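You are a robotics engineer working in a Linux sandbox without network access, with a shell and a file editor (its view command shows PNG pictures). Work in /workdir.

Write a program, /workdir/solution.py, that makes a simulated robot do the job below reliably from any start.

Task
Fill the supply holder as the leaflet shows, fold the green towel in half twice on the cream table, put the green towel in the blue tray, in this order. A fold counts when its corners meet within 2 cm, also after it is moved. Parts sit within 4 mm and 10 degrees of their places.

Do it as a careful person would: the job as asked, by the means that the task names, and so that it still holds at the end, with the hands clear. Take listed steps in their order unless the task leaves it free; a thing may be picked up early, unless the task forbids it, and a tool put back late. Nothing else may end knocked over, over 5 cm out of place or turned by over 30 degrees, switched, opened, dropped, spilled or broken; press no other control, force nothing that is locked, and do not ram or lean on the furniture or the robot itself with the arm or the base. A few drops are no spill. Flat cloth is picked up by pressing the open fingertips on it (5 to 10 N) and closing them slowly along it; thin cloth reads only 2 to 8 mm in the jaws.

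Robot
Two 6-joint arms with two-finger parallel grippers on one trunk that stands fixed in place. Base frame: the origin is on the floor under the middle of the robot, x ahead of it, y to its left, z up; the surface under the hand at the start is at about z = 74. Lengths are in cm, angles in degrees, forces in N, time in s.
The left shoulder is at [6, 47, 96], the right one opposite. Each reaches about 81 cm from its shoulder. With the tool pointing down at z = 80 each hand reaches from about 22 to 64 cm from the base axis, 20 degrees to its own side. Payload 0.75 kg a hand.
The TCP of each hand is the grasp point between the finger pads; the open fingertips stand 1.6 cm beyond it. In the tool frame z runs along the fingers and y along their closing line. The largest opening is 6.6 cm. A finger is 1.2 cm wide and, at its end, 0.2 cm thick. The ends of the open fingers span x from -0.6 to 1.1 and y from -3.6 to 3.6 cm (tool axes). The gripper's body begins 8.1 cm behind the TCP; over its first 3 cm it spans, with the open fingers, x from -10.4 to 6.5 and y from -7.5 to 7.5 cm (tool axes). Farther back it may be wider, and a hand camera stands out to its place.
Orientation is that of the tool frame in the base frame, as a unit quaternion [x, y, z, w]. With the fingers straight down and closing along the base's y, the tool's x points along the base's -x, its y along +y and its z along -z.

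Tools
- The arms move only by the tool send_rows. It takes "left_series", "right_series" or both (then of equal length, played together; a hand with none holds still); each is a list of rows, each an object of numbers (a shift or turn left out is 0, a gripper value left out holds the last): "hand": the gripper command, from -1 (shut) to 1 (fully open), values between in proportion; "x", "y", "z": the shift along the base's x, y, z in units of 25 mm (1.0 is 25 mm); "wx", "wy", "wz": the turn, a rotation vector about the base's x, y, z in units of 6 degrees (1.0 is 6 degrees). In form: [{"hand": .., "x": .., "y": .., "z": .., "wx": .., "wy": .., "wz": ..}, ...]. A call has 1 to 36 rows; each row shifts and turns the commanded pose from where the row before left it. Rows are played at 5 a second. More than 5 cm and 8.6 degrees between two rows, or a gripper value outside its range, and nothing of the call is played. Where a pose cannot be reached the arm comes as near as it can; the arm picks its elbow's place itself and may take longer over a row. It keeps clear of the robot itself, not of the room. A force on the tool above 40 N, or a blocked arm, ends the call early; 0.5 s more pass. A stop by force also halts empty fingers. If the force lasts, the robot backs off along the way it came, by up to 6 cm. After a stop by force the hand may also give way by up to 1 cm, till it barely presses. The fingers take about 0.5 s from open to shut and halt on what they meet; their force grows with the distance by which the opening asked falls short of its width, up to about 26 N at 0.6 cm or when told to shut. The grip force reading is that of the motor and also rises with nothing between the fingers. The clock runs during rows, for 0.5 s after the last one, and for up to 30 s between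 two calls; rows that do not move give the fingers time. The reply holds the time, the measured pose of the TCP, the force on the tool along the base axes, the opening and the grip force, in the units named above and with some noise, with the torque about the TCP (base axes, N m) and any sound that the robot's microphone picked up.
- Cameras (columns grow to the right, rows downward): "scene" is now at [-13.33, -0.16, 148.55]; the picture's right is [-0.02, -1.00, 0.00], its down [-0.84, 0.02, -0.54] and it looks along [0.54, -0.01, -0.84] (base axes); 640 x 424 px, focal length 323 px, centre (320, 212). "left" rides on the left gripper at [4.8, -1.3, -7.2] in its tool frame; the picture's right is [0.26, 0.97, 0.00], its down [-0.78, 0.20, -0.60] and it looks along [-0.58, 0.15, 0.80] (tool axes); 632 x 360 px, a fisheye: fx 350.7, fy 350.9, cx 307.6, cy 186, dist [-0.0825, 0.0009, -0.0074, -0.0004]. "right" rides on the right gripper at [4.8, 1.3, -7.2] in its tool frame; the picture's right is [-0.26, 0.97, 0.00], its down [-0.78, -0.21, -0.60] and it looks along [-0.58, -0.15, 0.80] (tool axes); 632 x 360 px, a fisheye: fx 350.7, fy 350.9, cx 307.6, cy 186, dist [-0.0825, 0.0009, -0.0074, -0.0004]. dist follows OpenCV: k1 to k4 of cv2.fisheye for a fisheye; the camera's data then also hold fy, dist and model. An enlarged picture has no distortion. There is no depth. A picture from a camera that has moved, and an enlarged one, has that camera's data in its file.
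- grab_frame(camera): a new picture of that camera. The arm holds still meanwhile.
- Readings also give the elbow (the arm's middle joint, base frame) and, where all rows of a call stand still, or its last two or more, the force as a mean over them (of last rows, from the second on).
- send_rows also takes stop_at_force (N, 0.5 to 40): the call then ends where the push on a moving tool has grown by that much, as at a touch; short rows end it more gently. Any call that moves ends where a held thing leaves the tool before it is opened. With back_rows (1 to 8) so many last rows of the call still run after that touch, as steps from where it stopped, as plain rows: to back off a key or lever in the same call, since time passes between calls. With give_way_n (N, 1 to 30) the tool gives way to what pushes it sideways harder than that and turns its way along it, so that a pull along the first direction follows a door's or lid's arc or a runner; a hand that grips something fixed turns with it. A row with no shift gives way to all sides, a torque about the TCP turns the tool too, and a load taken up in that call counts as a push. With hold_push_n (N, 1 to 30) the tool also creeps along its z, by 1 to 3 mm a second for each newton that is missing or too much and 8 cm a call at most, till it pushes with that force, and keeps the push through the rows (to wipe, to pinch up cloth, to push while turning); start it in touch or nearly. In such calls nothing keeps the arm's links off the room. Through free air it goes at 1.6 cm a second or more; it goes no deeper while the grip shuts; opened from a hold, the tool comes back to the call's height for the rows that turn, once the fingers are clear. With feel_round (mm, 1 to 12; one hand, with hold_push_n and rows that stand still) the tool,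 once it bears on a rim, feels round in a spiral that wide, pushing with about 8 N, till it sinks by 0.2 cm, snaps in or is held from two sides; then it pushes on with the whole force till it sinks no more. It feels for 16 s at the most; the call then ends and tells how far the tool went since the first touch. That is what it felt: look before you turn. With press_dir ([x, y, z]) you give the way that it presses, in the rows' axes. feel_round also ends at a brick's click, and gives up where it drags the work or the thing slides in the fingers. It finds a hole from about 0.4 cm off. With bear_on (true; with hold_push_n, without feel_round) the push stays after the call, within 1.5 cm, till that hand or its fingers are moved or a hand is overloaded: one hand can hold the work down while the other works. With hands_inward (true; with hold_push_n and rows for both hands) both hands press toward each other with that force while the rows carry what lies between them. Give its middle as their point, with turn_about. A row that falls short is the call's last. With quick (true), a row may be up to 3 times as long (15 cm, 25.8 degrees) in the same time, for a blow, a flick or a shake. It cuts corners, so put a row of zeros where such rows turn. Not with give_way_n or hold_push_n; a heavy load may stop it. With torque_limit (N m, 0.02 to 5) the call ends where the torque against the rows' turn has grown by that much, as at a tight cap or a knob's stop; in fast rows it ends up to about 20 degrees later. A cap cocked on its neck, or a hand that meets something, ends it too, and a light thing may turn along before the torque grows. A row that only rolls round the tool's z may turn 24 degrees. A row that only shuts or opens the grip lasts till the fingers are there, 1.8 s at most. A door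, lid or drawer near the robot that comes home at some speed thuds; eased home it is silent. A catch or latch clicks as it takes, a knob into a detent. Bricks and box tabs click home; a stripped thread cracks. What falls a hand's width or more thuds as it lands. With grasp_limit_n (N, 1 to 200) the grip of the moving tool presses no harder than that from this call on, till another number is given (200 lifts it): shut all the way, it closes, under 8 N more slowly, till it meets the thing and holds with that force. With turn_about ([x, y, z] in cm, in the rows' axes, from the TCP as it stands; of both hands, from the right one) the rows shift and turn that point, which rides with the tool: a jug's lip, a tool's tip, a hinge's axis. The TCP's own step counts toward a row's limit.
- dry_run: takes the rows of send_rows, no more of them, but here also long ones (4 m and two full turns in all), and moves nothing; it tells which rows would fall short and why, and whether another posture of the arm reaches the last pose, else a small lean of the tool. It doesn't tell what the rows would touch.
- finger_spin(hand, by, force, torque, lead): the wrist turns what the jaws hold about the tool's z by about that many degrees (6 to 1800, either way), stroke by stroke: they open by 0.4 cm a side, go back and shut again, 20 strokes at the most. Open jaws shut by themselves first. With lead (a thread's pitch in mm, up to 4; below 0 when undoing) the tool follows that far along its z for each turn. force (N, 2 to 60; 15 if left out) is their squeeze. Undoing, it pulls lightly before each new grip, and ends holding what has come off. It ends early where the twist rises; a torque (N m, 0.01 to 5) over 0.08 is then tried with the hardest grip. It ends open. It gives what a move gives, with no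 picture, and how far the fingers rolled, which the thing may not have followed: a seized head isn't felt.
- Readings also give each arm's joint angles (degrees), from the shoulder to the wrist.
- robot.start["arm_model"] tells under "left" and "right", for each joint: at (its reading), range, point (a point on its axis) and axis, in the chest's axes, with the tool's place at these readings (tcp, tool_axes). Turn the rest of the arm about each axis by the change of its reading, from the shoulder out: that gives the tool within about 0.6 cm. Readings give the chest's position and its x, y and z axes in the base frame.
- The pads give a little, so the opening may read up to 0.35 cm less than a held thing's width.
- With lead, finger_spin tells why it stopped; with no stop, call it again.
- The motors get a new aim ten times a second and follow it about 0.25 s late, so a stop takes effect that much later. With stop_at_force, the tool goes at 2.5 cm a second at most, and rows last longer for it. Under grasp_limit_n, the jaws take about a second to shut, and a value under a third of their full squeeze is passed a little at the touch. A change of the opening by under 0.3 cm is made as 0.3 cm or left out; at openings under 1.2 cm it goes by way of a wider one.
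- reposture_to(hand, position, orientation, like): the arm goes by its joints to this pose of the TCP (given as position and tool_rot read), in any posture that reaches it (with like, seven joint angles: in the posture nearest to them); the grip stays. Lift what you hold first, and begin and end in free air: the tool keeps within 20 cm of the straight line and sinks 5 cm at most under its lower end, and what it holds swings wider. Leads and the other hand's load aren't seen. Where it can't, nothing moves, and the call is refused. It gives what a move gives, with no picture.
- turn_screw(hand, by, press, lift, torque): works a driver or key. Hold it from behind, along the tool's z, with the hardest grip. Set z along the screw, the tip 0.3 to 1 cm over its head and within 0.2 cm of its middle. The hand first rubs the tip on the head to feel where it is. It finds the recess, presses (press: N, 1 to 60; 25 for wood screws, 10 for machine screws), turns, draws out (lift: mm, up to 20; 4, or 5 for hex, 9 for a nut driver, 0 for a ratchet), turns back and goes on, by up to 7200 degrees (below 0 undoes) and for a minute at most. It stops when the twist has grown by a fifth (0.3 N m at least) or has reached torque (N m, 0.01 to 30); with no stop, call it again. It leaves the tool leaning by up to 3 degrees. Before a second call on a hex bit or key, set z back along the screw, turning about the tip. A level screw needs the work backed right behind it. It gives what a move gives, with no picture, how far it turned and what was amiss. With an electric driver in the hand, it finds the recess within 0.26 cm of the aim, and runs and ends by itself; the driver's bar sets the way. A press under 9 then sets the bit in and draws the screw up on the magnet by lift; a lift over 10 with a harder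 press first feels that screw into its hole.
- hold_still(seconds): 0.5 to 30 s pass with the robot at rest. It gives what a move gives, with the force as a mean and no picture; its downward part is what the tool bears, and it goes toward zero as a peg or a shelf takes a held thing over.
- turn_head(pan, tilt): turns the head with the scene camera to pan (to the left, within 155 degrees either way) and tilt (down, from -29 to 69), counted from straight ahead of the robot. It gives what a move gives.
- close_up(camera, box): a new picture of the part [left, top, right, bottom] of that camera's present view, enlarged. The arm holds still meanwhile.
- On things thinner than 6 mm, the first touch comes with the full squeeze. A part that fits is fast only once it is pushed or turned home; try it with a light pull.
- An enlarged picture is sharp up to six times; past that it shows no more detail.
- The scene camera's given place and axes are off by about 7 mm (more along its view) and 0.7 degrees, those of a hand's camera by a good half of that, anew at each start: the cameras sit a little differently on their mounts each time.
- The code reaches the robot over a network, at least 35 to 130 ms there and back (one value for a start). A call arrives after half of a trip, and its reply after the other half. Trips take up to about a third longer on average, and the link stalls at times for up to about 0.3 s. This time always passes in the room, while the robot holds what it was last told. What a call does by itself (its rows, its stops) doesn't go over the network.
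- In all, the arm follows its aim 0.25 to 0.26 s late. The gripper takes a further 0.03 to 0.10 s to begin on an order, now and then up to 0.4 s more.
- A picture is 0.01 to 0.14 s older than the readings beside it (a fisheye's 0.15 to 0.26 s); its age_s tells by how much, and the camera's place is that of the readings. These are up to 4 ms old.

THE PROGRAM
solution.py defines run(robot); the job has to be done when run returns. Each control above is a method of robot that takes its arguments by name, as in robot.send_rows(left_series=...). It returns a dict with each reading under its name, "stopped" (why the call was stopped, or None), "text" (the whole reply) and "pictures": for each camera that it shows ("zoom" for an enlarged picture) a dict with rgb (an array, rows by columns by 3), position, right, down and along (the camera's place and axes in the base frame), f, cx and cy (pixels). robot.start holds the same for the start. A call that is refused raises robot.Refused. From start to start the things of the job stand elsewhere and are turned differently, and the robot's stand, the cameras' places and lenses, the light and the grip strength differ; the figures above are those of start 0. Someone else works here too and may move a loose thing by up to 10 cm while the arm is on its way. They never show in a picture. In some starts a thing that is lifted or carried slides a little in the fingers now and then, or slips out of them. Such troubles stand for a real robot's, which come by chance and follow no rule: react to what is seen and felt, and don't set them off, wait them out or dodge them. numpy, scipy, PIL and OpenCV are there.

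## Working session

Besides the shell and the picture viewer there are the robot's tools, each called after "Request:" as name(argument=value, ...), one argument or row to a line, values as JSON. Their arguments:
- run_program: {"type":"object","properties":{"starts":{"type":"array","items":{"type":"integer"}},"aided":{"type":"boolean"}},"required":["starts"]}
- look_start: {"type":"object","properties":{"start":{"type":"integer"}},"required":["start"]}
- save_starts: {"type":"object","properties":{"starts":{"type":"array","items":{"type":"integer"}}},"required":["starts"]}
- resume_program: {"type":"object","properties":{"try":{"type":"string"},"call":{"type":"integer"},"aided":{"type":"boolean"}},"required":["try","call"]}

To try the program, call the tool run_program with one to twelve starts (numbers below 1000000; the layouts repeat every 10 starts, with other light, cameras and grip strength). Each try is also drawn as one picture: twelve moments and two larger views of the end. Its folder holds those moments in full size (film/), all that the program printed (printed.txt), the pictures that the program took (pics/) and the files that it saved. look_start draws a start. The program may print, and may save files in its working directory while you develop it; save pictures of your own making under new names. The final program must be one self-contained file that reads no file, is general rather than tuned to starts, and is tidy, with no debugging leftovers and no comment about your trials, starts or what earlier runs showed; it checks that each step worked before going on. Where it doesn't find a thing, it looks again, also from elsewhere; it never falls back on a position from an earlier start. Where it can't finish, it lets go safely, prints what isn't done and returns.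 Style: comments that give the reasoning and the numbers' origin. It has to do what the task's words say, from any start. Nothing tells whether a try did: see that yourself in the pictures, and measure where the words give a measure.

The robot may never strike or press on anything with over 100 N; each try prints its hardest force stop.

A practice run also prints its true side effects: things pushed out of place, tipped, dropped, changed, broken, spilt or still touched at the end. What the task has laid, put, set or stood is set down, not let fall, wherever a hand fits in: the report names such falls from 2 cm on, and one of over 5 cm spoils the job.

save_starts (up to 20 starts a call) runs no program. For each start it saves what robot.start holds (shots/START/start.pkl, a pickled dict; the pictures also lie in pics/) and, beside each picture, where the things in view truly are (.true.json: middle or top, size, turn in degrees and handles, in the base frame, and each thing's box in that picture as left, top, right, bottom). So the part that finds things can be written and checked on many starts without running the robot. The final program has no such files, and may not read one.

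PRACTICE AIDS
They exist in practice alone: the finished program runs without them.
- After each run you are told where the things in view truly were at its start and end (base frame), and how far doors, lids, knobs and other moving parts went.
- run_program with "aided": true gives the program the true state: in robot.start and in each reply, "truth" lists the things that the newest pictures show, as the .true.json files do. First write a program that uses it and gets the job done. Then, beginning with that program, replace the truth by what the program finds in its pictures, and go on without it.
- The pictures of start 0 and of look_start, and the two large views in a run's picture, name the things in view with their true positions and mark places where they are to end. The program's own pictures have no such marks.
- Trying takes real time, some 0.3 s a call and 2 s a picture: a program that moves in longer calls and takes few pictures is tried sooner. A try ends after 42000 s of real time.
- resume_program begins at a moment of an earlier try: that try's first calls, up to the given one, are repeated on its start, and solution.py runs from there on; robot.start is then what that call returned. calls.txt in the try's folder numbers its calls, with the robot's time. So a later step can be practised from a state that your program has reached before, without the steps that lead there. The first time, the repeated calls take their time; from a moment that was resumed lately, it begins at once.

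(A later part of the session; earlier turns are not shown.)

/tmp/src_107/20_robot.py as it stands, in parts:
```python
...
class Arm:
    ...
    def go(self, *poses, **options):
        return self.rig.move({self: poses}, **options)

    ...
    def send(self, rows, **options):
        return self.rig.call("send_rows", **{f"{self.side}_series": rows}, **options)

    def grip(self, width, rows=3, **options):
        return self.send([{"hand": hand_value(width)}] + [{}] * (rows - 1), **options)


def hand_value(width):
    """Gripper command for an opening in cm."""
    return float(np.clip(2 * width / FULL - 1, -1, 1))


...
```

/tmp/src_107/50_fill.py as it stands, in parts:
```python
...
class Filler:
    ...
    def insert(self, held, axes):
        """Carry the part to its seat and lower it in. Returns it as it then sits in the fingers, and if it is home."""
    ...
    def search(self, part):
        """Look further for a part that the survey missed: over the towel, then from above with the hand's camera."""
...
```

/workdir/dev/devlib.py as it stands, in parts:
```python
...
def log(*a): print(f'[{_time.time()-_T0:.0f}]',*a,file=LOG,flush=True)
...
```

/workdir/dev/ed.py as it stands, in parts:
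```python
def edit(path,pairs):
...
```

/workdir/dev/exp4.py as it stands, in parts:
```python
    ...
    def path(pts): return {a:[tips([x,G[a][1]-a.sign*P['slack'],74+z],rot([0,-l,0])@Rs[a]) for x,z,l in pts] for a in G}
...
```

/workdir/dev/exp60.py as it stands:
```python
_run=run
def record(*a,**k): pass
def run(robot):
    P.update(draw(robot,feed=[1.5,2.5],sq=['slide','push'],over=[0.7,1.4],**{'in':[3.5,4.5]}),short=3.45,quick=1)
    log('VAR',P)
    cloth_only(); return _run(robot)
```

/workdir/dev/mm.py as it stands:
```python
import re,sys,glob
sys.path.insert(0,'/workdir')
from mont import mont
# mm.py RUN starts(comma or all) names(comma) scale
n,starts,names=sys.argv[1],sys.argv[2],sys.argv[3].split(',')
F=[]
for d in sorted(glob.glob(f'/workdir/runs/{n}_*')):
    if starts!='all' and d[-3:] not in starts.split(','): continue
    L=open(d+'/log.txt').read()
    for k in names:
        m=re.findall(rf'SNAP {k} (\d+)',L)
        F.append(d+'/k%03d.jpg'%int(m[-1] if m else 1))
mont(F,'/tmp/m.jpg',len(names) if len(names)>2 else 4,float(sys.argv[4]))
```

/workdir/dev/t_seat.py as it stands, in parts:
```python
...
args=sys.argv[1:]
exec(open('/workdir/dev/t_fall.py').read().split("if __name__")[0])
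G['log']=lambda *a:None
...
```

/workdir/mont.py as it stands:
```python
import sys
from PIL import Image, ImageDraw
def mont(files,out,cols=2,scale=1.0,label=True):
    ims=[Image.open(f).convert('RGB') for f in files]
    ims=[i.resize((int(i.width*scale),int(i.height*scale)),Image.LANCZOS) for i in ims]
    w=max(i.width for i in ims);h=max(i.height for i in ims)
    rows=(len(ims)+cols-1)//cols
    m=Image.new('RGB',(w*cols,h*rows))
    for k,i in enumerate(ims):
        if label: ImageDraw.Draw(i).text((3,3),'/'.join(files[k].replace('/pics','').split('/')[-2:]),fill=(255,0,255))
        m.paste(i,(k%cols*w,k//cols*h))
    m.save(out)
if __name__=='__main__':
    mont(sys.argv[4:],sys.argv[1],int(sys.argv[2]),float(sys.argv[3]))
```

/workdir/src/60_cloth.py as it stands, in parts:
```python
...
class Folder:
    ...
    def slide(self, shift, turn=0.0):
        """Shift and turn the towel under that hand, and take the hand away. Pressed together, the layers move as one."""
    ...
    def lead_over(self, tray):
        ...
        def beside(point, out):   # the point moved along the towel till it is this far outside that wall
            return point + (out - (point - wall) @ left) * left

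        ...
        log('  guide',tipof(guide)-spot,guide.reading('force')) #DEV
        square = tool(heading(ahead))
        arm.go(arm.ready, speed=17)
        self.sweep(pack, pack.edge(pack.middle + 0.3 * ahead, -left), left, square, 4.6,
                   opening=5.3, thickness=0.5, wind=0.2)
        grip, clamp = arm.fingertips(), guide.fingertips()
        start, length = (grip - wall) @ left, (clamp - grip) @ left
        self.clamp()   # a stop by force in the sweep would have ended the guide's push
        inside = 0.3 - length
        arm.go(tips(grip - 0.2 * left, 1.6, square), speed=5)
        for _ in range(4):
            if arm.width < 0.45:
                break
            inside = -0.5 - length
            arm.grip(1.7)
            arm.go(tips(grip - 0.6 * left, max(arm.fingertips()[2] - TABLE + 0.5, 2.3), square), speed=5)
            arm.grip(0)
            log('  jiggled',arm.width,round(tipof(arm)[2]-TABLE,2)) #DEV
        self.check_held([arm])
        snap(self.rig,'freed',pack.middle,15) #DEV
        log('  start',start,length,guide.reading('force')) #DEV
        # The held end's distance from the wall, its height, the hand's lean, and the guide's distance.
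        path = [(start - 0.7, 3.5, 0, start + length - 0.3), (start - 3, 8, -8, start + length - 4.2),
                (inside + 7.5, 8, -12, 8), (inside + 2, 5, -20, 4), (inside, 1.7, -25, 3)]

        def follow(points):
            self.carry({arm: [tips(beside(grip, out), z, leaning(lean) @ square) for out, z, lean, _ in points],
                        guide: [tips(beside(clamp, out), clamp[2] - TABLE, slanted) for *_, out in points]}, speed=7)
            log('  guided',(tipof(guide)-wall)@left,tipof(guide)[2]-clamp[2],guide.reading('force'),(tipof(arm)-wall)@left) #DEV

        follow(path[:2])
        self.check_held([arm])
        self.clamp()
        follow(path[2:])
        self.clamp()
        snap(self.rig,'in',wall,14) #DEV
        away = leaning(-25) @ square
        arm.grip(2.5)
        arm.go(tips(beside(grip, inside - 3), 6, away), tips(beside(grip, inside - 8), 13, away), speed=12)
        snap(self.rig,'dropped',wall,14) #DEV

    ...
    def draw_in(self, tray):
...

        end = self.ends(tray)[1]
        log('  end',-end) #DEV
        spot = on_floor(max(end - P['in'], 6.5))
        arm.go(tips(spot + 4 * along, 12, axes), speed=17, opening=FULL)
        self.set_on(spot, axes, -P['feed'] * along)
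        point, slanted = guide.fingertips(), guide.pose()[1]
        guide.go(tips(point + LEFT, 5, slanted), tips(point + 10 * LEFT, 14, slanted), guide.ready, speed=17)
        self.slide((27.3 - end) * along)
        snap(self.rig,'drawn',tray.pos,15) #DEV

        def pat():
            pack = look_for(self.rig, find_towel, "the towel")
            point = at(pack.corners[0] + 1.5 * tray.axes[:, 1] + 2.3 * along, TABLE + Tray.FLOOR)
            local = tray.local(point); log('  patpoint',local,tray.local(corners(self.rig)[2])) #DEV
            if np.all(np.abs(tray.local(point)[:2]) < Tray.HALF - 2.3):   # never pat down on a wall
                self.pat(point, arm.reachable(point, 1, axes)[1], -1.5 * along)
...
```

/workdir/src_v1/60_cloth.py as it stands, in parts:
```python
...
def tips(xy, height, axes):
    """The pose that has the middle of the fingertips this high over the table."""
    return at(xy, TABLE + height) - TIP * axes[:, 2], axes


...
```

```bash
cd /workdir && for d in runs/107_*; do echo -n "${d: -3} j$(grep -c jiggled $d/log.txt) "; grep "  start " $d/log.txt | awk '{printf "len %.1f ", $4}'; grep "  carried" $d/log.txt | tail -1 | sed 's/.*carried//; s/array//g' | tr -d '\n'; grep "  guided" $d/log.txt | tail -1 | sed 's/.*guided//' | awk '{printf " g %.1f dz %.2f F %s %s %s tip %.1f", $1,$2,$3,$4,$5,$6}'; grep "  end " $d/log.txt | tail -1 | awk '{printf " end %.1f\n", $3}'; done; python3 dev/mm.py 107 496,495,494,497,499,493,492,602 in,dropped 0.7
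```

```text
492 j1 len 12.3  [(([-0.31,  0.9 ,  1.17]), 0.34), (([-0.01, -0.33,  0.14]), 0.0)] g 2.7 dz 0.14 F [-4.2, 7.0, 10.3] tip -10.4 end -10.3
493 j0 len 11.9  [(([-0.21,  1.05,  1.25]), 0.31), (([ 0.42, -0.29,  0.24]), 0.0)] g 2.7 dz 0.25 F [-1.7, 5.3, 9.3] tip -9.9 end -11.4
494 j2 len 12.0  [(([-0.05,  0.35,  1.19]), 0.34), (([ 0.22, -0.09,  0.19]), 0.0)] g 2.9 dz 0.20 F [-2.3, 6.9, 10.4] tip -10.8 end -10.4
495 j0 len 12.1  [(([-0.38,  1.13,  1.21]), 0.4), (([-0.14, -0.44,  0.31]), 0.0)] g 2.5 dz 0.32 F [-2.4, 4.5, 8.6] tip -10.0 end -11.7
496 j2 len 12.1  [(([-0.16,  0.86,  1.01]), 0.31), (([ 0.34, -0.17,  0.04]), 0.0)] g 2.8 dz 0.05 F [-4.1, 8.3, 9.6] tip -10.4 end -9.7
497 j0 len 12.1  [(([-0.09,  0.58,  0.13]), 0.31), (([-0.59, -0.31,  0.22]), 0.0)] g 2.6 dz 0.23 F [4.4, -8.7, 7.7] tip -10.7 end -12.8
498 j0 len 11.8  [(([0.13, 0.76, 0.7 ]), 0.32), (([ 0.42, -0.33,  0.15]), 0.0)] g 2.7 dz 0.16 F [-2.2, 7.2, 10.4] tip -10.1 end -11.0
499 j2 len 12.3  [(([-0.26,  0.77,  1.17]), 0.31), (([ 0.31, -0.1 ,  0.09]), 0.0)] g 2.9 dz 0.10 F [-1.7, 7.2, 8.9] tip -10.6 end -10.7
600 j0 len 11.5  [(([-0.33,  1.29,  1.48]), 0.31), (([-0.15, -0.43,  0.11]), 0.0)] g 2.6 dz 0.12 F [-3.5, 4.2, 8.9] tip -9.3 end -11.3
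601 j1 len 11.7  [(([-0.27,  1.32,  1.21]), 0.32), (([-0.32, -0.64,  0.12]), 0.0)] g 2.3 dz 0.13 F [-1.6, 2.7, 7.8] tip -9.5 end -11.3
602 j2 len 11.6  [(([-0.4 ,  1.08,  1.2 ]), 0.32), (([-0.3 , -0.5 ,  0.12]), 0.0)] g 2.5 dz 0.13 F [-3.4, 5.8, 7.8] tip -9.6 end -11.2
607 j2 len 12.1  [(([-0.35,  1.21,  1.36]), 0.34), (([-0.17, -0.13,  0.23]), 0.0)] g 2.9 dz 0.24 F [3.8, -3.3, 7.7] tip -10.0 end -11.3
```

View /tmp/m.jpg

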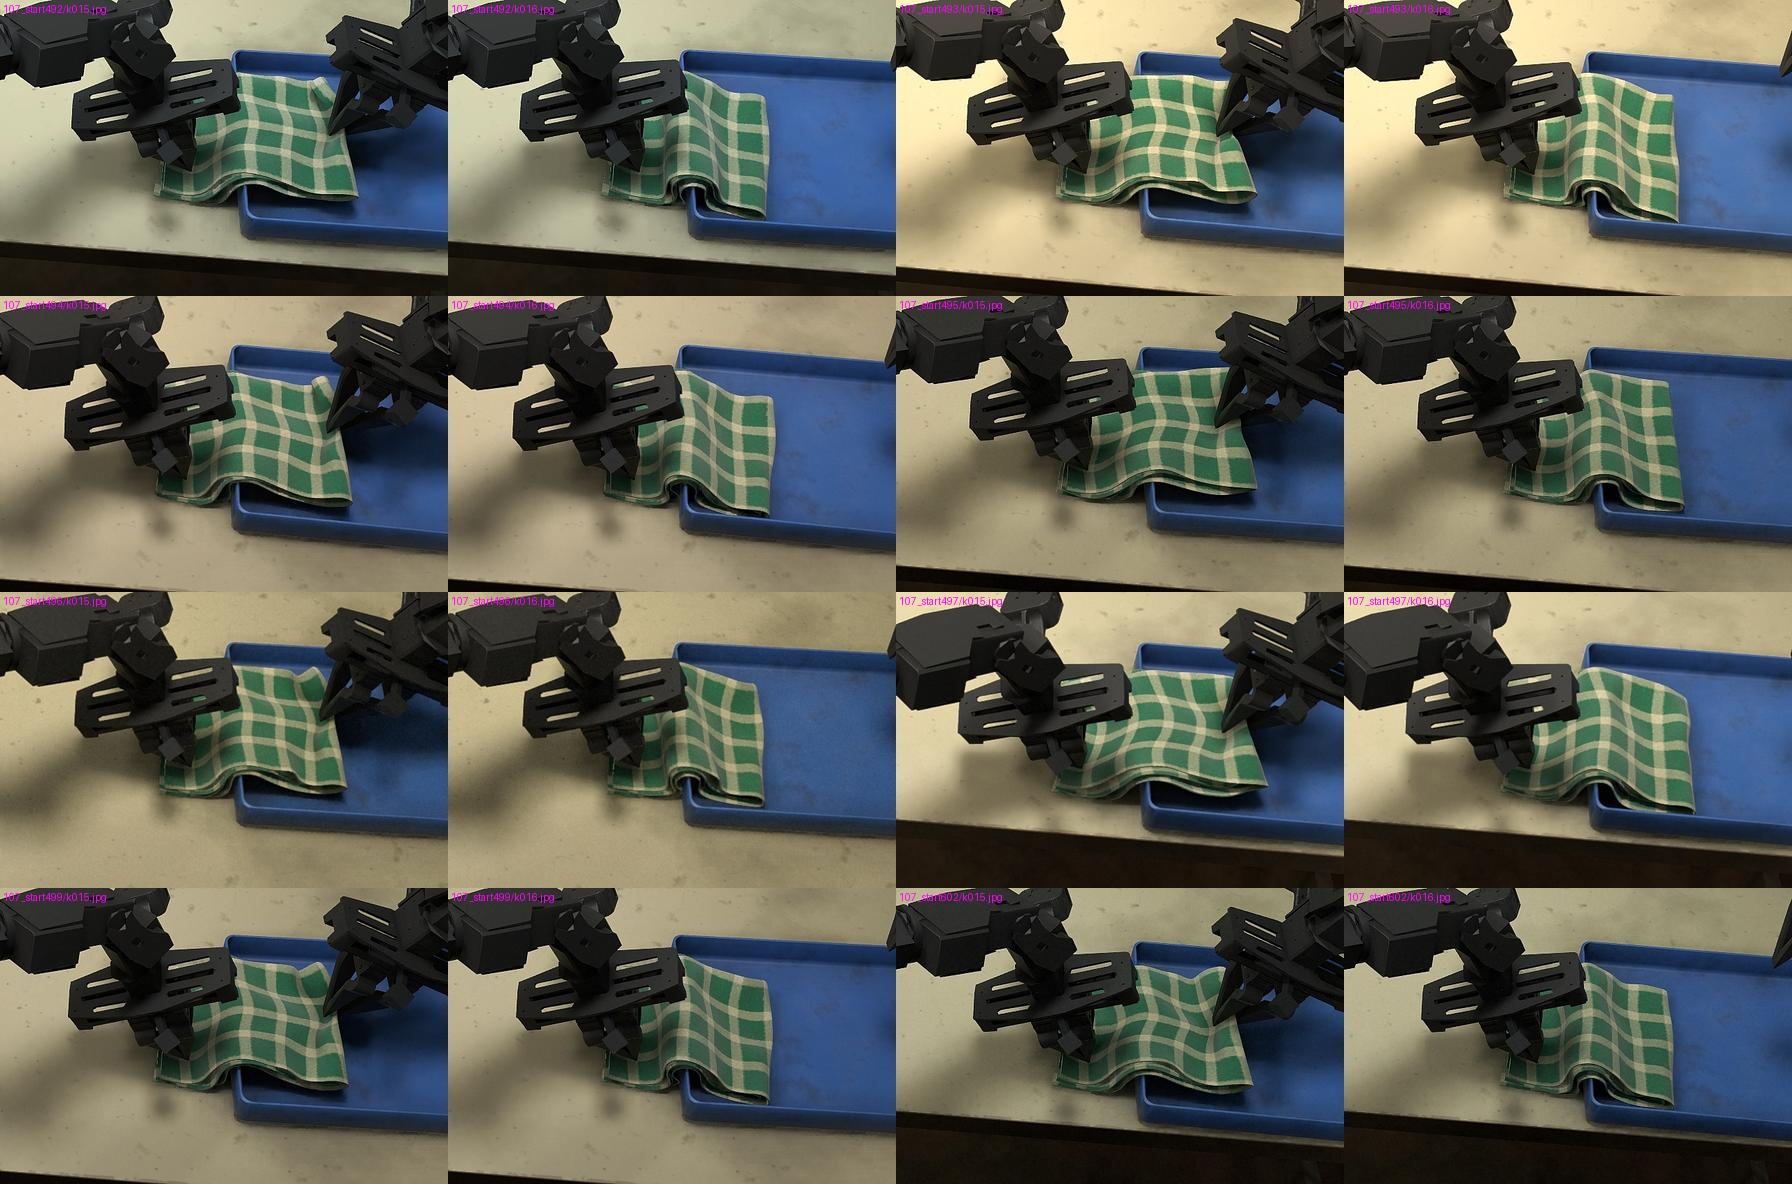

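```bash
cd /workdir && cat > /tmp/e.py <<'EOF'
import sys; sys.path.insert(0,'/workdir/dev')
from ed import edit
edit('/workdir/src/60_cloth.py',[
("        inside = 0.3 - length\n","        inside = 1.5 - length\n"),
("            inside = -0.5 - length\n",""),
("(inside + 7.5, 8, -12, 8), (inside + 2, 5, -20, 4), (inside, 1.7, -25, 3)]","(inside + 7, 8, -12, 8), (inside + 1.5, 5, -20, 4), (inside, 2.5, -25, 3), (inside, 0.6, -25, 3)]"),
("""        arm.grip(2.5)
        arm.go(tips(beside(grip, inside - 3), 6, away)""","""        arm.send([{"hand": hand_value(w)} for w in (1.2, 1.6, 2.0, 2.4)] + [{}])
        arm.go(tips(beside(grip, inside - 3), 6, away)"""),
("self.slide((27.3 - end) * along)","self.slide((27.5 - end) * along)"),
])
EOF
python3 /tmp/e.py; ./build.sh dev/exp60.py; python3 dev/mock.py | tail -1
```

```text
mock ok, calls 175
```

Request:
run_program(
  starts=[603,604,605,606,608,609,610,611,612,613,614,617],
  aided=true,
)

```text
start 603: the program ran to its end; ended at 330 s after 225 calls; force stops 0; side effects: towel tray was pushed out of place; picture: runs/108_start603/film.png
truly, at the start (base frame, cm): green wire spool middle [32.6, 54.3, 75.5], turned -175.0 degrees; red wire spool middle [37.7, 35.2, 75.5], turned -91.0 degrees; black wire spool middle [39.2, 27.8, 75.5], turned 89.0 degrees; glue bottle middle [47.2, 51.1, 77.9], turned -42.0 degrees; blue fuse jar middle [44.4, 42.1, 76.1], turned -132.0 degrees; yellow grease pot middle [30.3, 42.2, 75.6], turned -99.0 degrees; green towel middle [46.2, -1.3, 74.1], its own corners [[30.3, 18.3, 74.1], [33.5, -21.7, 74.1], [61.2, -20.5, 74.1], [58.0, 19.5, 74.1]], 100% lying open; cream table top [60.0, 1.5, 74.0], turned -90.0 degrees; towel tray top [45.0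, -33.0, 74.4], turned -90.0 degrees; leaflet middle [75.8, 21.1, 87.3], turned -91.0 degrees
truly, at the end (base frame, cm): green wire spool middle [32.6, 54.3, 75.5], turned -175.0 degrees; red wire spool middle [37.7, 35.2, 75.5], turned -91.0 degrees; black wire spool middle [39.2, 27.8, 75.5], turned 89.0 degrees; glue bottle middle [47.2, 51.1, 77.9], turned -42.0 degrees; blue fuse jar middle [44.4, 42.1, 76.1], turned -132.0 degrees; yellow grease pot middle [30.3, 42.2, 75.6], turned -99.0 degrees; green towel middle [42.2, -26.7, 74.8], its own corners [[37.0, -16.2, 74.7], [37.2, -16.3, 74.8], [36.8, -17.2, 75.9], [37.4, -16.6, 74.5]], 27% lying open; cream table top [60.0, 1.5, 74.0], turned -90.0 degrees; towel tray top [41.9, -28.9, 74.4], turned 180.0 degrees; blue tray middle [41.9, -28.9, 75.7], turned 180.0 degrees
Stopped: quick. Not done: put it in the tray.

start 604: the program ran to its end; ended at 324 s after 223 calls; force stops 1, the hardest at 40 N; side effects: towel tray was pushed out of place; picture: runs/108_start604/film.png
truly, at the start (base frame, cm): green wire spool middle [44.1, 29.9, 75.5], turned 84.0 degrees; red wire spool middle [34.8, 27.6, 75.5], turned 148.0 degrees; black wire spool middle [34.0, 43.8, 75.5], turned 72.0 degrees; glue bottle middle [42.9, 53.7, 77.9], turned -149.0 degrees; blue fuse jar middle [55.1, 51.4, 76.1], turned 86.0 degrees; yellow grease pot middle [30.4, 36.1, 75.6], turned 148.0 degrees; green towel middle [47.6, -1.1, 74.1], its own corners [[31.8, 18.6, 74.1], [34.8, -21.4, 74.1], [62.5, -20.3, 74.1], [59.5, 19.7, 74.1]], 100% lying open; cream table top [60.0, 1.5, 74.0], turned -90.0 degrees; towel tray top [45.0, -33.0, 74.4], turned -90.0 degrees; leaflet middle [78.1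, 20.8, 87.3], turned -93.0 degrees
truly, at the end (base frame, cm): green wire spool middle [44.1, 29.9, 75.5], turned 84.0 degrees; red wire spool middle [34.8, 27.6, 75.5], turned 148.0 degrees; black wire spool middle [34.0, 43.8, 75.5], turned 72.0 degrees; glue bottle middle [42.9, 53.7, 77.9], turned -149.0 degrees; blue fuse jar middle [55.1, 51.4, 76.1], turned 86.0 degrees; yellow grease pot middle [30.4, 36.1, 75.6], turned 148.0 degrees; green towel middle [43.1, -23.6, 74.9], its own corners [[37.3, -14.3, 74.7], [37.6, -14.5, 76.0], [37.6, -14.7, 76.1], [37.8, -14.3, 74.5]], 26% lying open; cream table top [60.0, 1.5, 74.0], turned -90.0 degrees; towel tray top [42.8, -26.9, 74.4], turned 180.0 degrees; blue tray middle [42.8, -26.9, 75.7], turned 180.0 degrees
Stopped: quick. Not done: put it in the tray.

start 605: the program ran to its end; ended at 311 s after 226 calls; force stops 0; side effects: towel tray was pushed out of place; picture: runs/108_start605/film.png
truly, at the start (base frame, cm): green wire spool middle [48.8, 53.8, 75.5], turned -96.0 degrees; red wire spool middle [43.6, 30.4, 75.5], turned 112.0 degrees; black wire spool middle [36.6, 29.2, 75.5], turned -179.0 degrees; glue bottle middle [39.0, 47.2, 77.9], turned -130.0 degrees; blue fuse jar middle [27.7, 30.0, 76.1], turned -71.0 degrees; yellow grease pot middle [38.2, 39.0, 75.6], turned 31.0 degrees; green towel middle [50.7, 0.0, 74.1], its own corners [[35.8, 20.4, 74.1], [37.0, -19.7, 74.1], [64.7, -19.9, 74.1], [63.5, 20.2, 74.1]], 100% lying open; cream table top [60.0, 1.5, 74.0], turned -90.0 degrees; towel tray top [45.0, -33.0, 74.4], turned -90.0 degrees; blue tray middle [45.0, -33.0, 75.7], turned -90.0 degrees
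truly, at the end (base frame, cm): green wire spool middle [48.8, 53.8, 75.5], turned -96.0 degrees; red wire spool middle [43.6, 30.4, 75.5], turned 112.0 degrees; black wire spool middle [36.6, 29.2, 75.5], turned -179.0 degrees; glue bottle middle [39.0, 47.2, 77.9], turned -130.0 degrees; blue fuse jar middle [27.7, 30.0, 76.1], turned -71.0 degrees; yellow grease pot middle [38.2, 39.0, 75.6], turned 31.0 degrees; green towel middle [41.7, -25.0, 74.8], its own corners [[36.6, -14.4, 74.6], [36.6, -14.6, 74.9], [36.0, -15.4, 75.7], [36.7, -15.2, 74.5]], 27% lying open; cream table top [60.0, 1.5, 74.0], turned -90.0 degrees; towel tray top [41.8, -27.1, 74.4], turned 179.0 degrees; blue tray middle [41.8, -27.1, 75.7], turned 179.0 degrees
Stopped: quick. Not done: put it in the tray.

start 606: the program ran to its end; ended at 327 s after 225 calls; force stops 0; side effects: towel tray was pushed out of place; picture: runs/108_start606/film.png
truly, at the start (base frame, cm): green wire spool middle [37.6, 50.0, 75.5], turned 9.0 degrees; red wire spool middle [33.7, 41.1, 75.5], turned 110.0 degrees; black wire spool middle [39.0, 30.3, 75.5], turned -22.0 degrees; glue bottle middle [30.3, 33.9, 77.9], turned 122.0 degrees; blue fuse jar middle [26.6, 51.7, 76.1], turned -160.0 degrees; yellow grease pot middle [26.2, 41.6, 75.6], turned 119.0 degrees; green towel middle [43.9, 1.6, 74.1], its own corners [[30.1, 22.7, 74.1], [29.3, -17.4, 74.1], [57.0, -19.0, 74.1], [57.8, 21.1, 74.1]], 100% lying open; cream table top [55.0, 1.5, 74.0], turned -90.0 degrees; towel tray top [40.0, -33.0, 74.4], turned -90.0 degrees; blue tray middle [40.0, -33.0, 75.7], turned -90.0 degrees
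truly, at the end (base frame, cm): green wire spool middle [37.6, 50.0, 75.5], turned 9.0 degrees; red wire spool middle [33.7, 41.1, 75.5], turned 110.0 degrees; black wire spool middle [39.0, 30.3, 75.5], turned -22.0 degrees; glue bottle middle [30.3, 33.9, 77.9], turned 122.0 degrees; blue fuse jar middle [26.6, 51.7, 76.1], turned -160.0 degrees; yellow grease pot middle [26.2, 41.6, 75.6], turned 119.0 degrees; green towel middle [42.3, -26.7, 74.8], its own corners [[36.6, -16.0, 74.7], [37.1, -16.4, 74.8], [36.4, -17.4, 75.7], [37.0, -16.5, 74.5]], 26% lying open; cream table top [55.0, 1.5, 74.0], turned -90.0 degrees; towel tray top [41.9, -27.8, 74.4], turned -179.0 degrees; blue tray middle [41.9, -27.8, 75.7], turned -179.0 degrees
Stopped: quick. Not done: put it in the tray.

start 608: the program ran to its end; ended at 317 s after 222 calls; force stops 0; side effects: towel tray was pushed out of place; picture: runs/108_start608/film.png
truly, at the start (base frame, cm): green wire spool middle [39.7, 51.2, 75.5], turned 84.0 degrees; red wire spool middle [38.2, 42.1, 75.5], turned 133.0 degrees; black wire spool middle [41.4, 32.9, 75.5], turned 86.0 degrees; glue bottle middle [31.3, 30.3, 77.9], turned 83.0 degrees; blue fuse jar middle [29.2, 47.0, 76.1], turned -40.0 degrees; yellow grease pot middle [50.6, 53.5, 75.6], turned 106.0 degrees; green towel middle [48.8, 1.0, 74.1], its own corners [[30.9, 18.8, 74.1], [38.3, -20.6, 74.1], [65.7, -16.5, 74.1], [58.3, 22.9, 74.1]], 100% lying open; cream table top [60.0, 1.5, 74.0], turned -90.0 degrees; towel tray top [45.0, -33.0, 74.4], turned -90.0 degrees; leaflet middle [74.4, 31.2, 87.3], turned -90.0 degrees
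truly, at the end (base frame, cm): green wire spool middle [39.7, 51.2, 75.5], turned 84.0 degrees; red wire spool middle [38.2, 42.1, 75.5], turned 133.0 degrees; black wire spool middle [41.4, 32.9, 75.5], turned 86.0 degrees; glue bottle middle [31.3, 30.3, 77.9], turned 83.0 degrees; blue fuse jar middle [29.2, 47.0, 76.1], turned -40.0 degrees; yellow grease pot middle [50.6, 53.5, 75.6], turned 106.0 degrees; green towel middle [41.4, -26.6, 74.8], its own corners [[37.0, -16.9, 74.6], [36.4, -16.9, 74.7], [35.7, -17.0, 75.1], [36.3, -16.9, 74.5]], 27% lying open; cream table top [60.0, 1.5, 74.0], turned -90.0 degrees; towel tray top [41.8, -29.5, 74.4], turned -180.0 degrees; blue tray middle [41.8, -29.5, 75.7], turned -180.0 degrees
Stopped: quick. Not done: put it in the tray.

start 609: the program ran to its end; ended at 306 s after 225 calls; force stops 0; side effects: towel tray was pushed out of place; picture: runs/108_start609/film.png
truly, at the start (base frame, cm): green wire spool middle [34.6, 45.2, 75.5], turned -155.0 degrees; red wire spool middle [45.6, 41.2, 75.5], turned 103.0 degrees; black wire spool middle [43.0, 30.3, 75.5], turned 171.0 degrees; glue bottle middle [30.0, 38.4, 77.9], turned 22.0 degrees; blue fuse jar middle [39.7, 55.8, 76.1], turned 141.0 degrees; yellow grease pot middle [34.4, 28.7, 75.6], turned -28.0 degrees; green towel middle [44.9, -0.4, 74.1], its own corners [[27.9, 18.3, 74.1], [33.4, -21.4, 74.1], [60.9, -18.7, 74.1], [55.5, 21.0, 74.1]], 100% lying open; cream table top [60.0, 1.5, 74.0], turned -90.0 degrees; towel tray top [45.0, -33.0, 74.4], turned -90.0 degrees; blue tray middle [45.0, -33.0, 75.7], turned -90.0 degrees
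truly, at the end (base frame, cm): green wire spool middle [34.6, 45.2, 75.5], turned -155.0 degrees; red wire spool middle [45.6, 41.2, 75.5], turned 103.0 degrees; black wire spool middle [43.0, 30.3, 75.5], turned 171.0 degrees; glue bottle middle [30.0, 38.4, 77.9], turned 22.0 degrees; blue fuse jar middle [39.7, 55.8, 76.1], turned 141.0 degrees; yellow grease pot middle [34.4, 28.7, 75.6], turned -28.0 degrees; green towel middle [40.5, -25.5, 74.8], its own corners [[34.7, -16.2, 74.6], [34.3, -16.2, 74.8], [34.3, -16.4, 76.3], [35.1, -16.2, 74.5]], 26% lying open; cream table top [60.0, 1.5, 74.0], turned -90.0 degrees; towel tray top [39.9, -28.7, 74.4], turned -179.0 degrees; blue tray middle [39.9, -28.7, 75.7], turned -179.0 degrees
Stopped: quick. Not done: put it in the tray.

start 610: the program ran to its end; ended at 310 s after 225 calls; force stops 0; side effects: towel tray was pushed out of place; picture: runs/108_start610/film.png
truly, at the start (base frame, cm): green wire spool middle [43.4, 43.1, 75.5], turned -92.0 degrees; red wire spool middle [40.3, 54.5, 75.5], turned -176.0 degrees; black wire spool middle [36.3, 27.5, 75.5], turned -26.0 degrees; glue bottle middle [49.8, 50.3, 77.9], turned -51.0 degrees; blue fuse jar middle [36.3, 34.7, 76.1], turned -118.0 degrees; yellow grease pot middle [34.6, 42.6, 75.6], turned 12.0 degrees; green towel middle [42.1, 2.2, 74.1], its own corners [[26.1, 21.8, 74.1], [29.5, -18.2, 74.1], [57.2, -16.9, 74.1], [53.8, 23.0, 74.1]], 100% lying open; cream table top [60.0, 1.5, 74.0], turned -90.0 degrees; towel tray top [45.0, -33.0, 74.4], turned -90.0 degrees; blue tray middle [45.0, -33.0, 75.7], turned -90.0 degrees
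truly, at the end (base frame, cm): green wire spool middle [43.4, 43.1, 75.5], turned -92.0 degrees; red wire spool middle [40.3, 54.5, 75.5], turned -176.0 degrees; black wire spool middle [36.3, 27.5, 75.5], turned -26.0 degrees; glue bottle middle [49.8, 50.3, 77.9], turned -51.0 degrees; blue fuse jar middle [36.3, 34.7, 76.1], turned -118.0 degrees; yellow grease pot middle [34.6, 42.6, 75.6], turned 12.0 degrees; green towel middle [40.7, -26.6, 74.8], its own corners [[35.0, -16.0, 74.7], [35.1, -16.3, 74.9], [34.4, -17.6, 75.6], [35.4, -16.6, 74.5]], 27% lying open; cream table top [60.0, 1.5, 74.0], turned -90.0 degrees; towel tray top [40.5, -28.5, 74.4], turned -180.0 degrees; blue tray middle [40.5, -28.5, 75.7], turned -180.0 degrees
Stopped: quick. Not done: put it in the tray.

start 611: the program ran to its end; ended at 318 s after 225 calls; force stops 0; side effects: towel tray was pushed out of place; picture: runs/108_start611/film.png
truly, at the start (base frame, cm): green wire spool middle [42.2, 47.9, 75.5], turned -106.0 degrees; red wire spool middle [43.5, 39.5, 75.5], turned 169.0 degrees; black wire spool middle [41.1, 29.8, 75.5], turned 156.0 degrees; glue bottle middle [32.7, 34.9, 77.9], turned -107.0 degrees; blue fuse jar middle [29.2, 43.0, 76.1], turned 176.0 degrees; yellow grease pot middle [32.2, 53.2, 75.6], turned 138.0 degrees; green towel middle [50.4, 0.6, 74.1], its own corners [[35.0, 20.6, 74.1], [37.2, -19.4, 74.1], [64.9, -19.0, 74.1], [62.7, 21.1, 74.1]], 100% lying open; cream table top [60.0, 1.5, 74.0], turned -90.0 degrees; towel tray top [45.0, -33.0, 74.4], turned -90.0 degrees; blue tray middle [45.0, -33.0, 75.7], turned -90.0 degrees; leaflet middle [76.0, 32.2, 87.3], turned -95.0 degrees
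truly, at the end (base frame, cm): green wire spool middle [42.2, 47.9, 75.5], turned -106.0 degrees; red wire spool middle [43.5, 39.5, 75.5], turned 169.0 degrees; black wire spool middle [41.1, 29.8, 75.5], turned 156.0 degrees; glue bottle middle [32.7, 34.9, 77.9], turned -107.0 degrees; blue fuse jar middle [29.2, 43.0, 76.1], turned 176.0 degrees; yellow grease pot middle [32.2, 53.2, 75.6], turned 138.0 degrees; green towel middle [41.9, -24.0, 74.8], its own corners [[36.6, -14.3, 74.7], [36.9, -14.3, 74.9], [36.7, -14.3, 75.7], [36.7, -14.3, 74.5]], 26% lying open; cream table top [60.0, 1.5, 74.0], turned -90.0 degrees; towel tray top [41.2, -27.0, 74.4], turned 179.0 degrees; blue tray middle [41.2, -27.0, 75.7], turned 179.0 degrees
Stopped: quick. Not done: put it in the tray.

start 612: the program ran to its end; ended at 324 s after 226 calls; force stops 0; side effects: towel tray was pushed out of place; picture: runs/108_start612/film.png
truly, at the start (base frame, cm): green wire spool middle [55.9, 51.4, 75.5], turned 69.0 degrees; red wire spool middle [49.5, 28.3, 75.5], turned -66.0 degrees; black wire spool middle [38.4, 42.5, 75.5], turned -151.0 degrees; glue bottle middle [38.4, 33.8, 77.9], turned 66.0 degrees; blue fuse jar middle [33.7, 53.8, 76.1], turned 80.0 degrees; yellow grease pot middle [43.2, 53.1, 75.6], turned -28.0 degrees; green towel middle [51.9, 0.5, 74.1], its own corners [[34.6, 18.9, 74.1], [40.8, -20.7, 74.1], [68.3, -17.5, 74.1], [62.1, 22.1, 74.1]], 100% lying open; cream table top [65.0, 1.5, 74.0], turned -90.0 degrees; towel tray top [50.0, -33.0, 74.4], turned -90.0 degrees; blue tray middle [50.0, -33.0, 75.7], turned -90.0 degrees
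truly, at the end (base frame, cm): green wire spool middle [55.9, 51.4, 75.5], turned 69.0 degrees; red wire spool middle [49.5, 28.3, 75.5], turned -66.0 degrees; black wire spool middle [38.4, 42.5, 75.5], turned -151.0 degrees; glue bottle middle [38.4, 33.8, 77.9], turned 66.0 degrees; blue fuse jar middle [33.7, 53.8, 76.1], turned 80.0 degrees; yellow grease pot middle [43.2, 53.1, 75.6], turned -28.0 degrees; green towel middle [40.8, -26.2, 74.9], its own corners [[34.1, -16.9, 74.7], [34.6, -16.9, 74.9], [34.5, -17.3, 75.7], [35.0, -16.9, 74.5]], 27% lying open; cream table top [65.0, 1.5, 74.0], turned -90.0 degrees; towel tray top [40.8, -29.6, 74.4], turned 179.0 degrees; blue tray middle [40.8, -29.6, 75.7], turned 179.0 degrees
Stopped: quick. Not done: put it in the tray.

start 613: the program ran to its end; ended at 313 s after 228 calls; force stops 0; side effects: towel tray was pushed out of place; picture: runs/108_start613/film.png
truly, at the start (base frame, cm): green wire spool middle [32.6, 54.3, 75.5], turned -175.0 degrees; red wire spool middle [37.7, 35.2, 75.5], turned -91.0 degrees; black wire spool middle [39.2, 27.8, 75.5], turned 89.0 degrees; glue bottle middle [47.2, 51.1, 77.9], turned -42.0 degrees; blue fuse jar middle [44.4, 42.1, 76.1], turned -132.0 degrees; yellow grease pot middle [30.3, 42.2, 75.6], turned -99.0 degrees; green towel middle [46.2, -1.3, 74.1], its own corners [[30.3, 18.3, 74.1], [33.5, -21.7, 74.1], [61.2, -20.5, 74.1], [58.0, 19.5, 74.1]], 100% lying open; cream table top [60.0, 1.5, 74.0], turned -90.0 degrees; towel tray top [45.0, -33.0, 74.4], turned -90.0 degrees; leaflet middle [75.8, 21.1, 87.3], turned -91.0 degrees; blue tray middle [45.0, -33.0, 75.7], turned -90.0 degrees
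truly, at the end (base frame, cm): green wire spool middle [32.6, 54.3, 75.5], turned -175.0 degrees; red wire spool middle [37.7, 35.2, 75.5], turned -91.0 degrees; black wire spool middle [39.2, 27.8, 75.5], turned 89.0 degrees; glue bottle middle [47.2, 51.1, 77.9], turned -42.0 degrees; blue fuse jar middle [44.4, 42.1, 76.1], turned -132.0 degrees; yellow grease pot middle [30.3, 42.2, 75.6], turned -99.0 degrees; green towel middle [40.4, -23.8, 74.8], its own corners [[34.7, -14.4, 74.6], [34.5, -14.4, 74.8], [34.1, -14.5, 75.6], [35.0, -14.4, 74.5]], 27% lying open; cream table top [60.0, 1.5, 74.0], turned -90.0 degrees; towel tray top [40.5, -27.0, 74.4], turned 180.0 degrees; blue tray middle [40.5, -27.0, 75.7], turned 180.0 degrees
Stopped: quick. Not done: put it in the tray.

start 614: the program ran to its end; ended at 338 s after 231 calls; force stops 0; side effects: towel tray was pushed out of place; picture: runs/108_start614/film.png
truly, at the start (base frame, cm): green wire spool middle [44.1, 29.9, 75.5], turned 84.0 degrees; red wire spool middle [34.8, 27.6, 75.5], turned 148.0 degrees; black wire spool middle [34.0, 43.8, 75.5], turned 72.0 degrees; glue bottle middle [42.9, 53.7, 77.9], turned -149.0 degrees; blue fuse jar middle [55.1, 51.4, 76.1], turned 86.0 degrees; yellow grease pot middle [30.4, 36.1, 75.6], turned 148.0 degrees; green towel middle [47.6, -1.1, 74.1], its own corners [[31.8, 18.6, 74.1], [34.8, -21.4, 74.1], [62.5, -20.3, 74.1], [59.5, 19.7, 74.1]], 100% lying open; cream table top [60.0, 1.5, 74.0], turned -90.0 degrees; towel tray top [45.0, -33.0, 74.4], turned -90.0 degrees; blue tray middle [45.0, -33.0, 75.7], turned -90.0 degrees
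truly, at the end (base frame, cm): green wire spool middle [44.1, 29.9, 75.5], turned 84.0 degrees; red wire spool middle [34.8, 27.6, 75.5], turned 148.0 degrees; black wire spool middle [34.0, 43.8, 75.5], turned 72.0 degrees; glue bottle middle [42.9, 53.7, 77.9], turned -149.0 degrees; blue fuse jar middle [55.1, 51.4, 76.1], turned 86.0 degrees; yellow grease pot middle [30.4, 36.1, 75.6], turned 148.0 degrees; green towel middle [41.5, -24.6, 74.8], its own corners [[36.3, -15.2, 74.7], [36.7, -15.2, 74.8], [36.1, -15.2, 76.7], [36.7, -15.2, 74.5]], 26% lying open; cream table top [60.0, 1.5, 74.0], turned -90.0 degrees; towel tray top [41.4, -28.0, 74.4], turned 178.0 degrees; blue tray middle [41.4, -28.0, 75.7], turned 178.0 degrees
Stopped: quick. Not done: put it in the tray.

start 617: the program ran to its end; ended at 335 s after 228 calls; force stops 0; side effects: towel tray was pushed out of place; picture: runs/108_start617/film.png
truly, at the start (base frame, cm): green wire spool middle [46.6, 47.5, 75.5], turned 171.0 degrees; red wire spool middle [42.5, 29.1, 75.5], turned -100.0 degrees; black wire spool middle [51.5, 30.7, 75.5], turned -166.0 degrees; glue bottle middle [49.1, 37.0, 77.9], turned -175.0 degrees; blue fuse jar middle [42.7, 37.4, 76.1], turned 32.0 degrees; yellow grease pot middle [62.8, 51.9, 75.6], turned 32.0 degrees; green towel middle [52.9, -1.1, 74.1], its own corners [[37.2, 18.7, 74.1], [40.0, -21.3, 74.1], [67.7, -20.4, 74.1], [64.9, 19.6, 74.1]], 100% lying open; cream table top [70.0, 1.5, 74.0], turned -90.0 degrees; towel tray top [55.0, -33.0, 74.4], turned -90.0 degrees
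truly, at the end (base frame, cm): green wire spool middle [46.6, 47.5, 75.5], turned 171.0 degrees; red wire spool middle [42.5, 29.1, 75.5], turned -100.0 degrees; black wire spool middle [51.5, 30.7, 75.5], turned -166.0 degrees; glue bottle middle [49.1, 37.0, 77.9], turned -175.0 degrees; blue fuse jar middle [42.7, 37.4, 76.1], turned 32.0 degrees; yellow grease pot middle [62.8, 51.9, 75.6], turned 32.0 degrees; green towel middle [50.1, -25.6, 74.8], its own corners [[43.1, -15.5, 74.7], [43.6, -16.1, 74.8], [43.4, -16.8, 75.8], [43.8, -16.1, 74.5]], 26% lying open; cream table top [70.0, 1.5, 74.0], turned -90.0 degrees; towel tray top [50.3, -26.6, 74.4], turned -171.0 degrees
Stopped: quick. Not done: put it in the tray.
```

```bash
cd /workdir && cat > dev/t9.py <<'EOF'
import glob,re,sys,numpy as np
def C(l):
    m=re.search(r'(\[[^\[\]]*\])\+(\[\[.*\]\]) max (\S+) top (\S+)',l); return (np.array(eval(m.group(2))),m.group(3),np.array(eval(m.group(1)))) if m else None
f=lambda c:' '.join('%4.1f'%v for v in c)
for n in sys.argv[1:]:
  for d in sorted(glob.glob(f'runs/{n}_*')):
    L=open(d+'/log.txt').read().split('\n'); g=lambda p,k=0:([l for l in L if p in l] or [''])[k]
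    P=eval(g('VAR').split('VAR')[1]) if g('VAR') else {}
    num=lambda p:' '.join('%.1f'%float(x) for x in re.findall(r'-?\d+\.\d+',g(p,-1).split(p)[-1]))
    print(d[5:8],d[-3:],' '.join(f'{k}={v}' for k,v in P.items() if k not in('quick','slack','short')),f"jig{sum('jiggled' in l for l in L)} end",num('  end '),'| ENDS',num('ENDS'),'| GAP',num('GAP'),[l[:80] for l in L if ('SETBACK' in l or 'TROUBLE' in l) and 'quick' not in l] or '')
    print('    ',' | '.join(f"{k[-7:]} {f(c[0][:,1])} x{c[0][1][0]:4.1f} z{c[0][1][2]:4.1f} ={c[1]}" for k in('SEEN folded twice','SNAP patted','SNAP squared','SNAP END') for c in [C(g(k,0 if 'SEEN' in k else -1))] if c))
EOF
python3 dev/t9.py 108; grep -h "behind\|pushed \[" runs/108_*/log.txt | grep -v SNAP | cut -c1-100
```

```text
108 603 feed=1.5 sq=push over=1.4 in=3.5 jig2 end -11.4 | ENDS 5.5 25.7 4.4 | GAP 0.3 
     d twice  0.1 -0.4 -1.3 x 0.4 z 1.1 =1.6 |  patted -0.5 -1.5 -0.8 x 0.0 z 1.2 =1.9 | squared -0.1 -1.0 -0.4 x-0.1 z 1.3 =1.6 | NAP END -0.1 -1.0 -0.4 x-0.2 z 1.2 =1.6
108 604 feed=1.5 sq=slide over=1.4 in=4.5 jig0 end -11.7 | ENDS 3.3 23.6 2.1 | GAP 0.4 
     d twice -0.9 -1.1 -1.3 x-0.2 z 0.9 =1.4 |  patted -2.2 -2.6 -0.3 x-0.3 z 1.0 =2.8 | squared -0.3 -0.6  0.0 x 0.0 z 1.9 =2.4 | NAP END -0.2 -0.4  0.0 x 0.3 z 1.4 =1.7
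108 605 feed=1.5 sq=push over=0.7 in=3.5 jig2 end -10.3 | ENDS 5.0 25.2 3.9 | GAP 0.3 
     d twice -0.2 -0.6 -1.5 x-0.2 z 0.9 =1.5 |  patted -0.6 -1.4 -1.1 x-0.5 z 0.9 =1.7 | squared -0.4 -1.1 -0.9 x-0.4 z 0.9 =1.5 | NAP END -0.2 -1.0 -0.8 x-0.6 z 1.1 =1.6
108 606 feed=2.5 sq=push over=0.7 in=3.5 jig2 end -10.1 | ENDS 6.0 26.0 5.1 | GAP 1.3 
     d twice  0.2 -0.3 -1.3 x 0.2 z 0.9 =1.6 |  patted -0.4 -1.4 -0.5 x-0.1 z 1.0 =1.7 | squared -0.4 -1.4 -0.5 x-0.1 z 1.0 =1.7 | NAP END -0.4 -1.4 -0.5 x-0.2 z 1.0 =1.7
108 608 feed=1.5 sq=slide over=1.4 in=3.5 jig0 end -11.9 | ENDS 3.7 24.4 2.5 | GAP 0.4 
     d twice -0.7 -1.0 -1.3 x-0.4 z 0.6 =1.3 |  patted -1.1 -1.8 -1.2 x-0.8 z 0.6 =2.1 | squared  0.0 -0.2  0.0 x-1.4 z 0.6 =1.5 | NAP END  0.0 -0.1  0.0 x-1.3 z 0.5 =1.4
108 609 feed=1.5 sq=slide over=0.7 in=3.5 jig1 end -10.9 | ENDS 5.3 25.4 4.4 | GAP 0.5 
     d twice -0.2 -0.6 -1.5 x-0.2 z 1.0 =1.6 |  patted -0.5 -1.2 -0.7 x-0.3 z 1.0 =1.6 | squared  0.0 -0.2  0.0 x-0.5 z 1.8 =2.1 | NAP END  0.0 -0.2  0.0 x-0.4 z 1.7 =2.0
108 610 feed=1.5 sq=push over=1.4 in=4.5 jig2 end -10.1 | ENDS 5.8 26.0 4.9 | GAP 0.5 
     d twice -0.2 -0.7 -1.3 x-0.3 z 0.9 =1.3 |  patted -0.4 -1.7 -0.6 x-0.6 z 0.9 =2.0 | squared -0.4 -1.7 -0.6 x-0.7 z 0.9 =2.0 | NAP END -0.3 -1.6 -0.6 x-0.6 z 0.9 =1.9
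108 611 feed=2.5 sq=slide over=0.7 in=4.5 jig1 end -11.0 | ENDS 4.9 25.0 4.0 | GAP 0.3 
     d twice -0.5 -0.8 -1.3 x 0.4 z 1.1 =1.4 |  patted -0.5 -1.1 -0.7 x 0.3 z 1.1 =1.6 | squared  0.0 -0.1  0.0 x 0.1 z 1.6 =1.7 | NAP END  0.0  0.0  0.0 x 0.1 z 1.0 =1.2
108 612 feed=2.5 sq=slide over=1.4 in=4.5 jig1 end -11.3 | ENDS 4.9 24.6 4.2 | GAP 0.3 
     d twice -0.4 -0.7 -1.4 x 0.1 z 1.2 =1.5 |  patted -0.5 -1.2 -0.3 x 0.2 z 1.1 =1.7 | squared  0.0 -0.4  0.0 x 0.2 z 1.2 =1.5 | NAP END  0.0 -0.4  0.0 x 0.4 z 1.0 =1.4
108 613 feed=2.5 sq=slide over=0.7 in=3.5 jig2 end -10.6 | ENDS 5.8 25.7 4.8 | GAP 0.4 
     d twice -0.3 -0.8 -1.3 x-0.3 z 0.8 =1.4 |  patted -0.5 -1.2 -0.5 x-0.3 z 1.0 =1.7 | squared  0.0 -0.1  0.0 x-0.6 z 1.2 =1.6 | NAP END  0.0 -0.1  0.0 x-0.6 z 1.0 =1.4
108 614 feed=2.5 sq=slide over=1.4 in=4.5 jig3 end -10.1 | ENDS 5.5 25.8 4.5 | GAP 0.2 
     d twice -0.3 -0.7 -1.2 x 0.1 z 0.9 =1.2 |  patted -0.5 -1.3 -0.7 x-0.3 z 1.0 =1.7 | squared  0.0 -0.3  0.0 x-0.2 z 2.6 =2.9 | NAP END  0.0  0.0  0.0 x-0.2 z 2.0 =2.3
108 617 feed=1.5 sq=push over=0.7 in=4.5 jig3 end -10.6 | ENDS 5.6 26.0 5.4 | GAP 1.9 
     d twice -0.6 -0.9 -1.3 x 0.2 z 1.0 =1.4 |  patted -0.6 -1.3 -0.6 x 0.3 z 1.1 =1.7 | squared -0.6 -1.4 -0.7 x 0.3 z 1.1 =1.8 | NAP END -0.6 -1.3 -0.6 x 0.3 z 1.1 =1.7
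[661]   behind [11.2  -0.12  1.03] [-0.6, -0.9, 6.3]
[672]   pushed [0.19 0.46 0.6 ] [-3.1, -2.6, 6.7]
[601]   behind [11.21  0.01  1.  ] [-2.2, -0.8, 11.3]
[610]   pushed [0.14 0.42 0.6 ] [-2.5, -2.2, 7.0]
[650]   behind [11.39 -0.    1.11] [-2.1, -1.2, 7.9]
[661]   pushed [0.26 0.56 0.65] [-2.6, -3.9, 7.3]
[631]   behind [11.15  0.09  0.94] [0.8, -0.5, 5.8]
[645]   pushed [0.31 0.28 0.55] [-2.6, -3.3, 4.3]
[659]   behind [11.26  0.06  1.19] [-2.2, -1.3, 9.0]
[670]   pushed [0.61 0.55 0.8 ] [-2.8, -3.1, 8.3]
```

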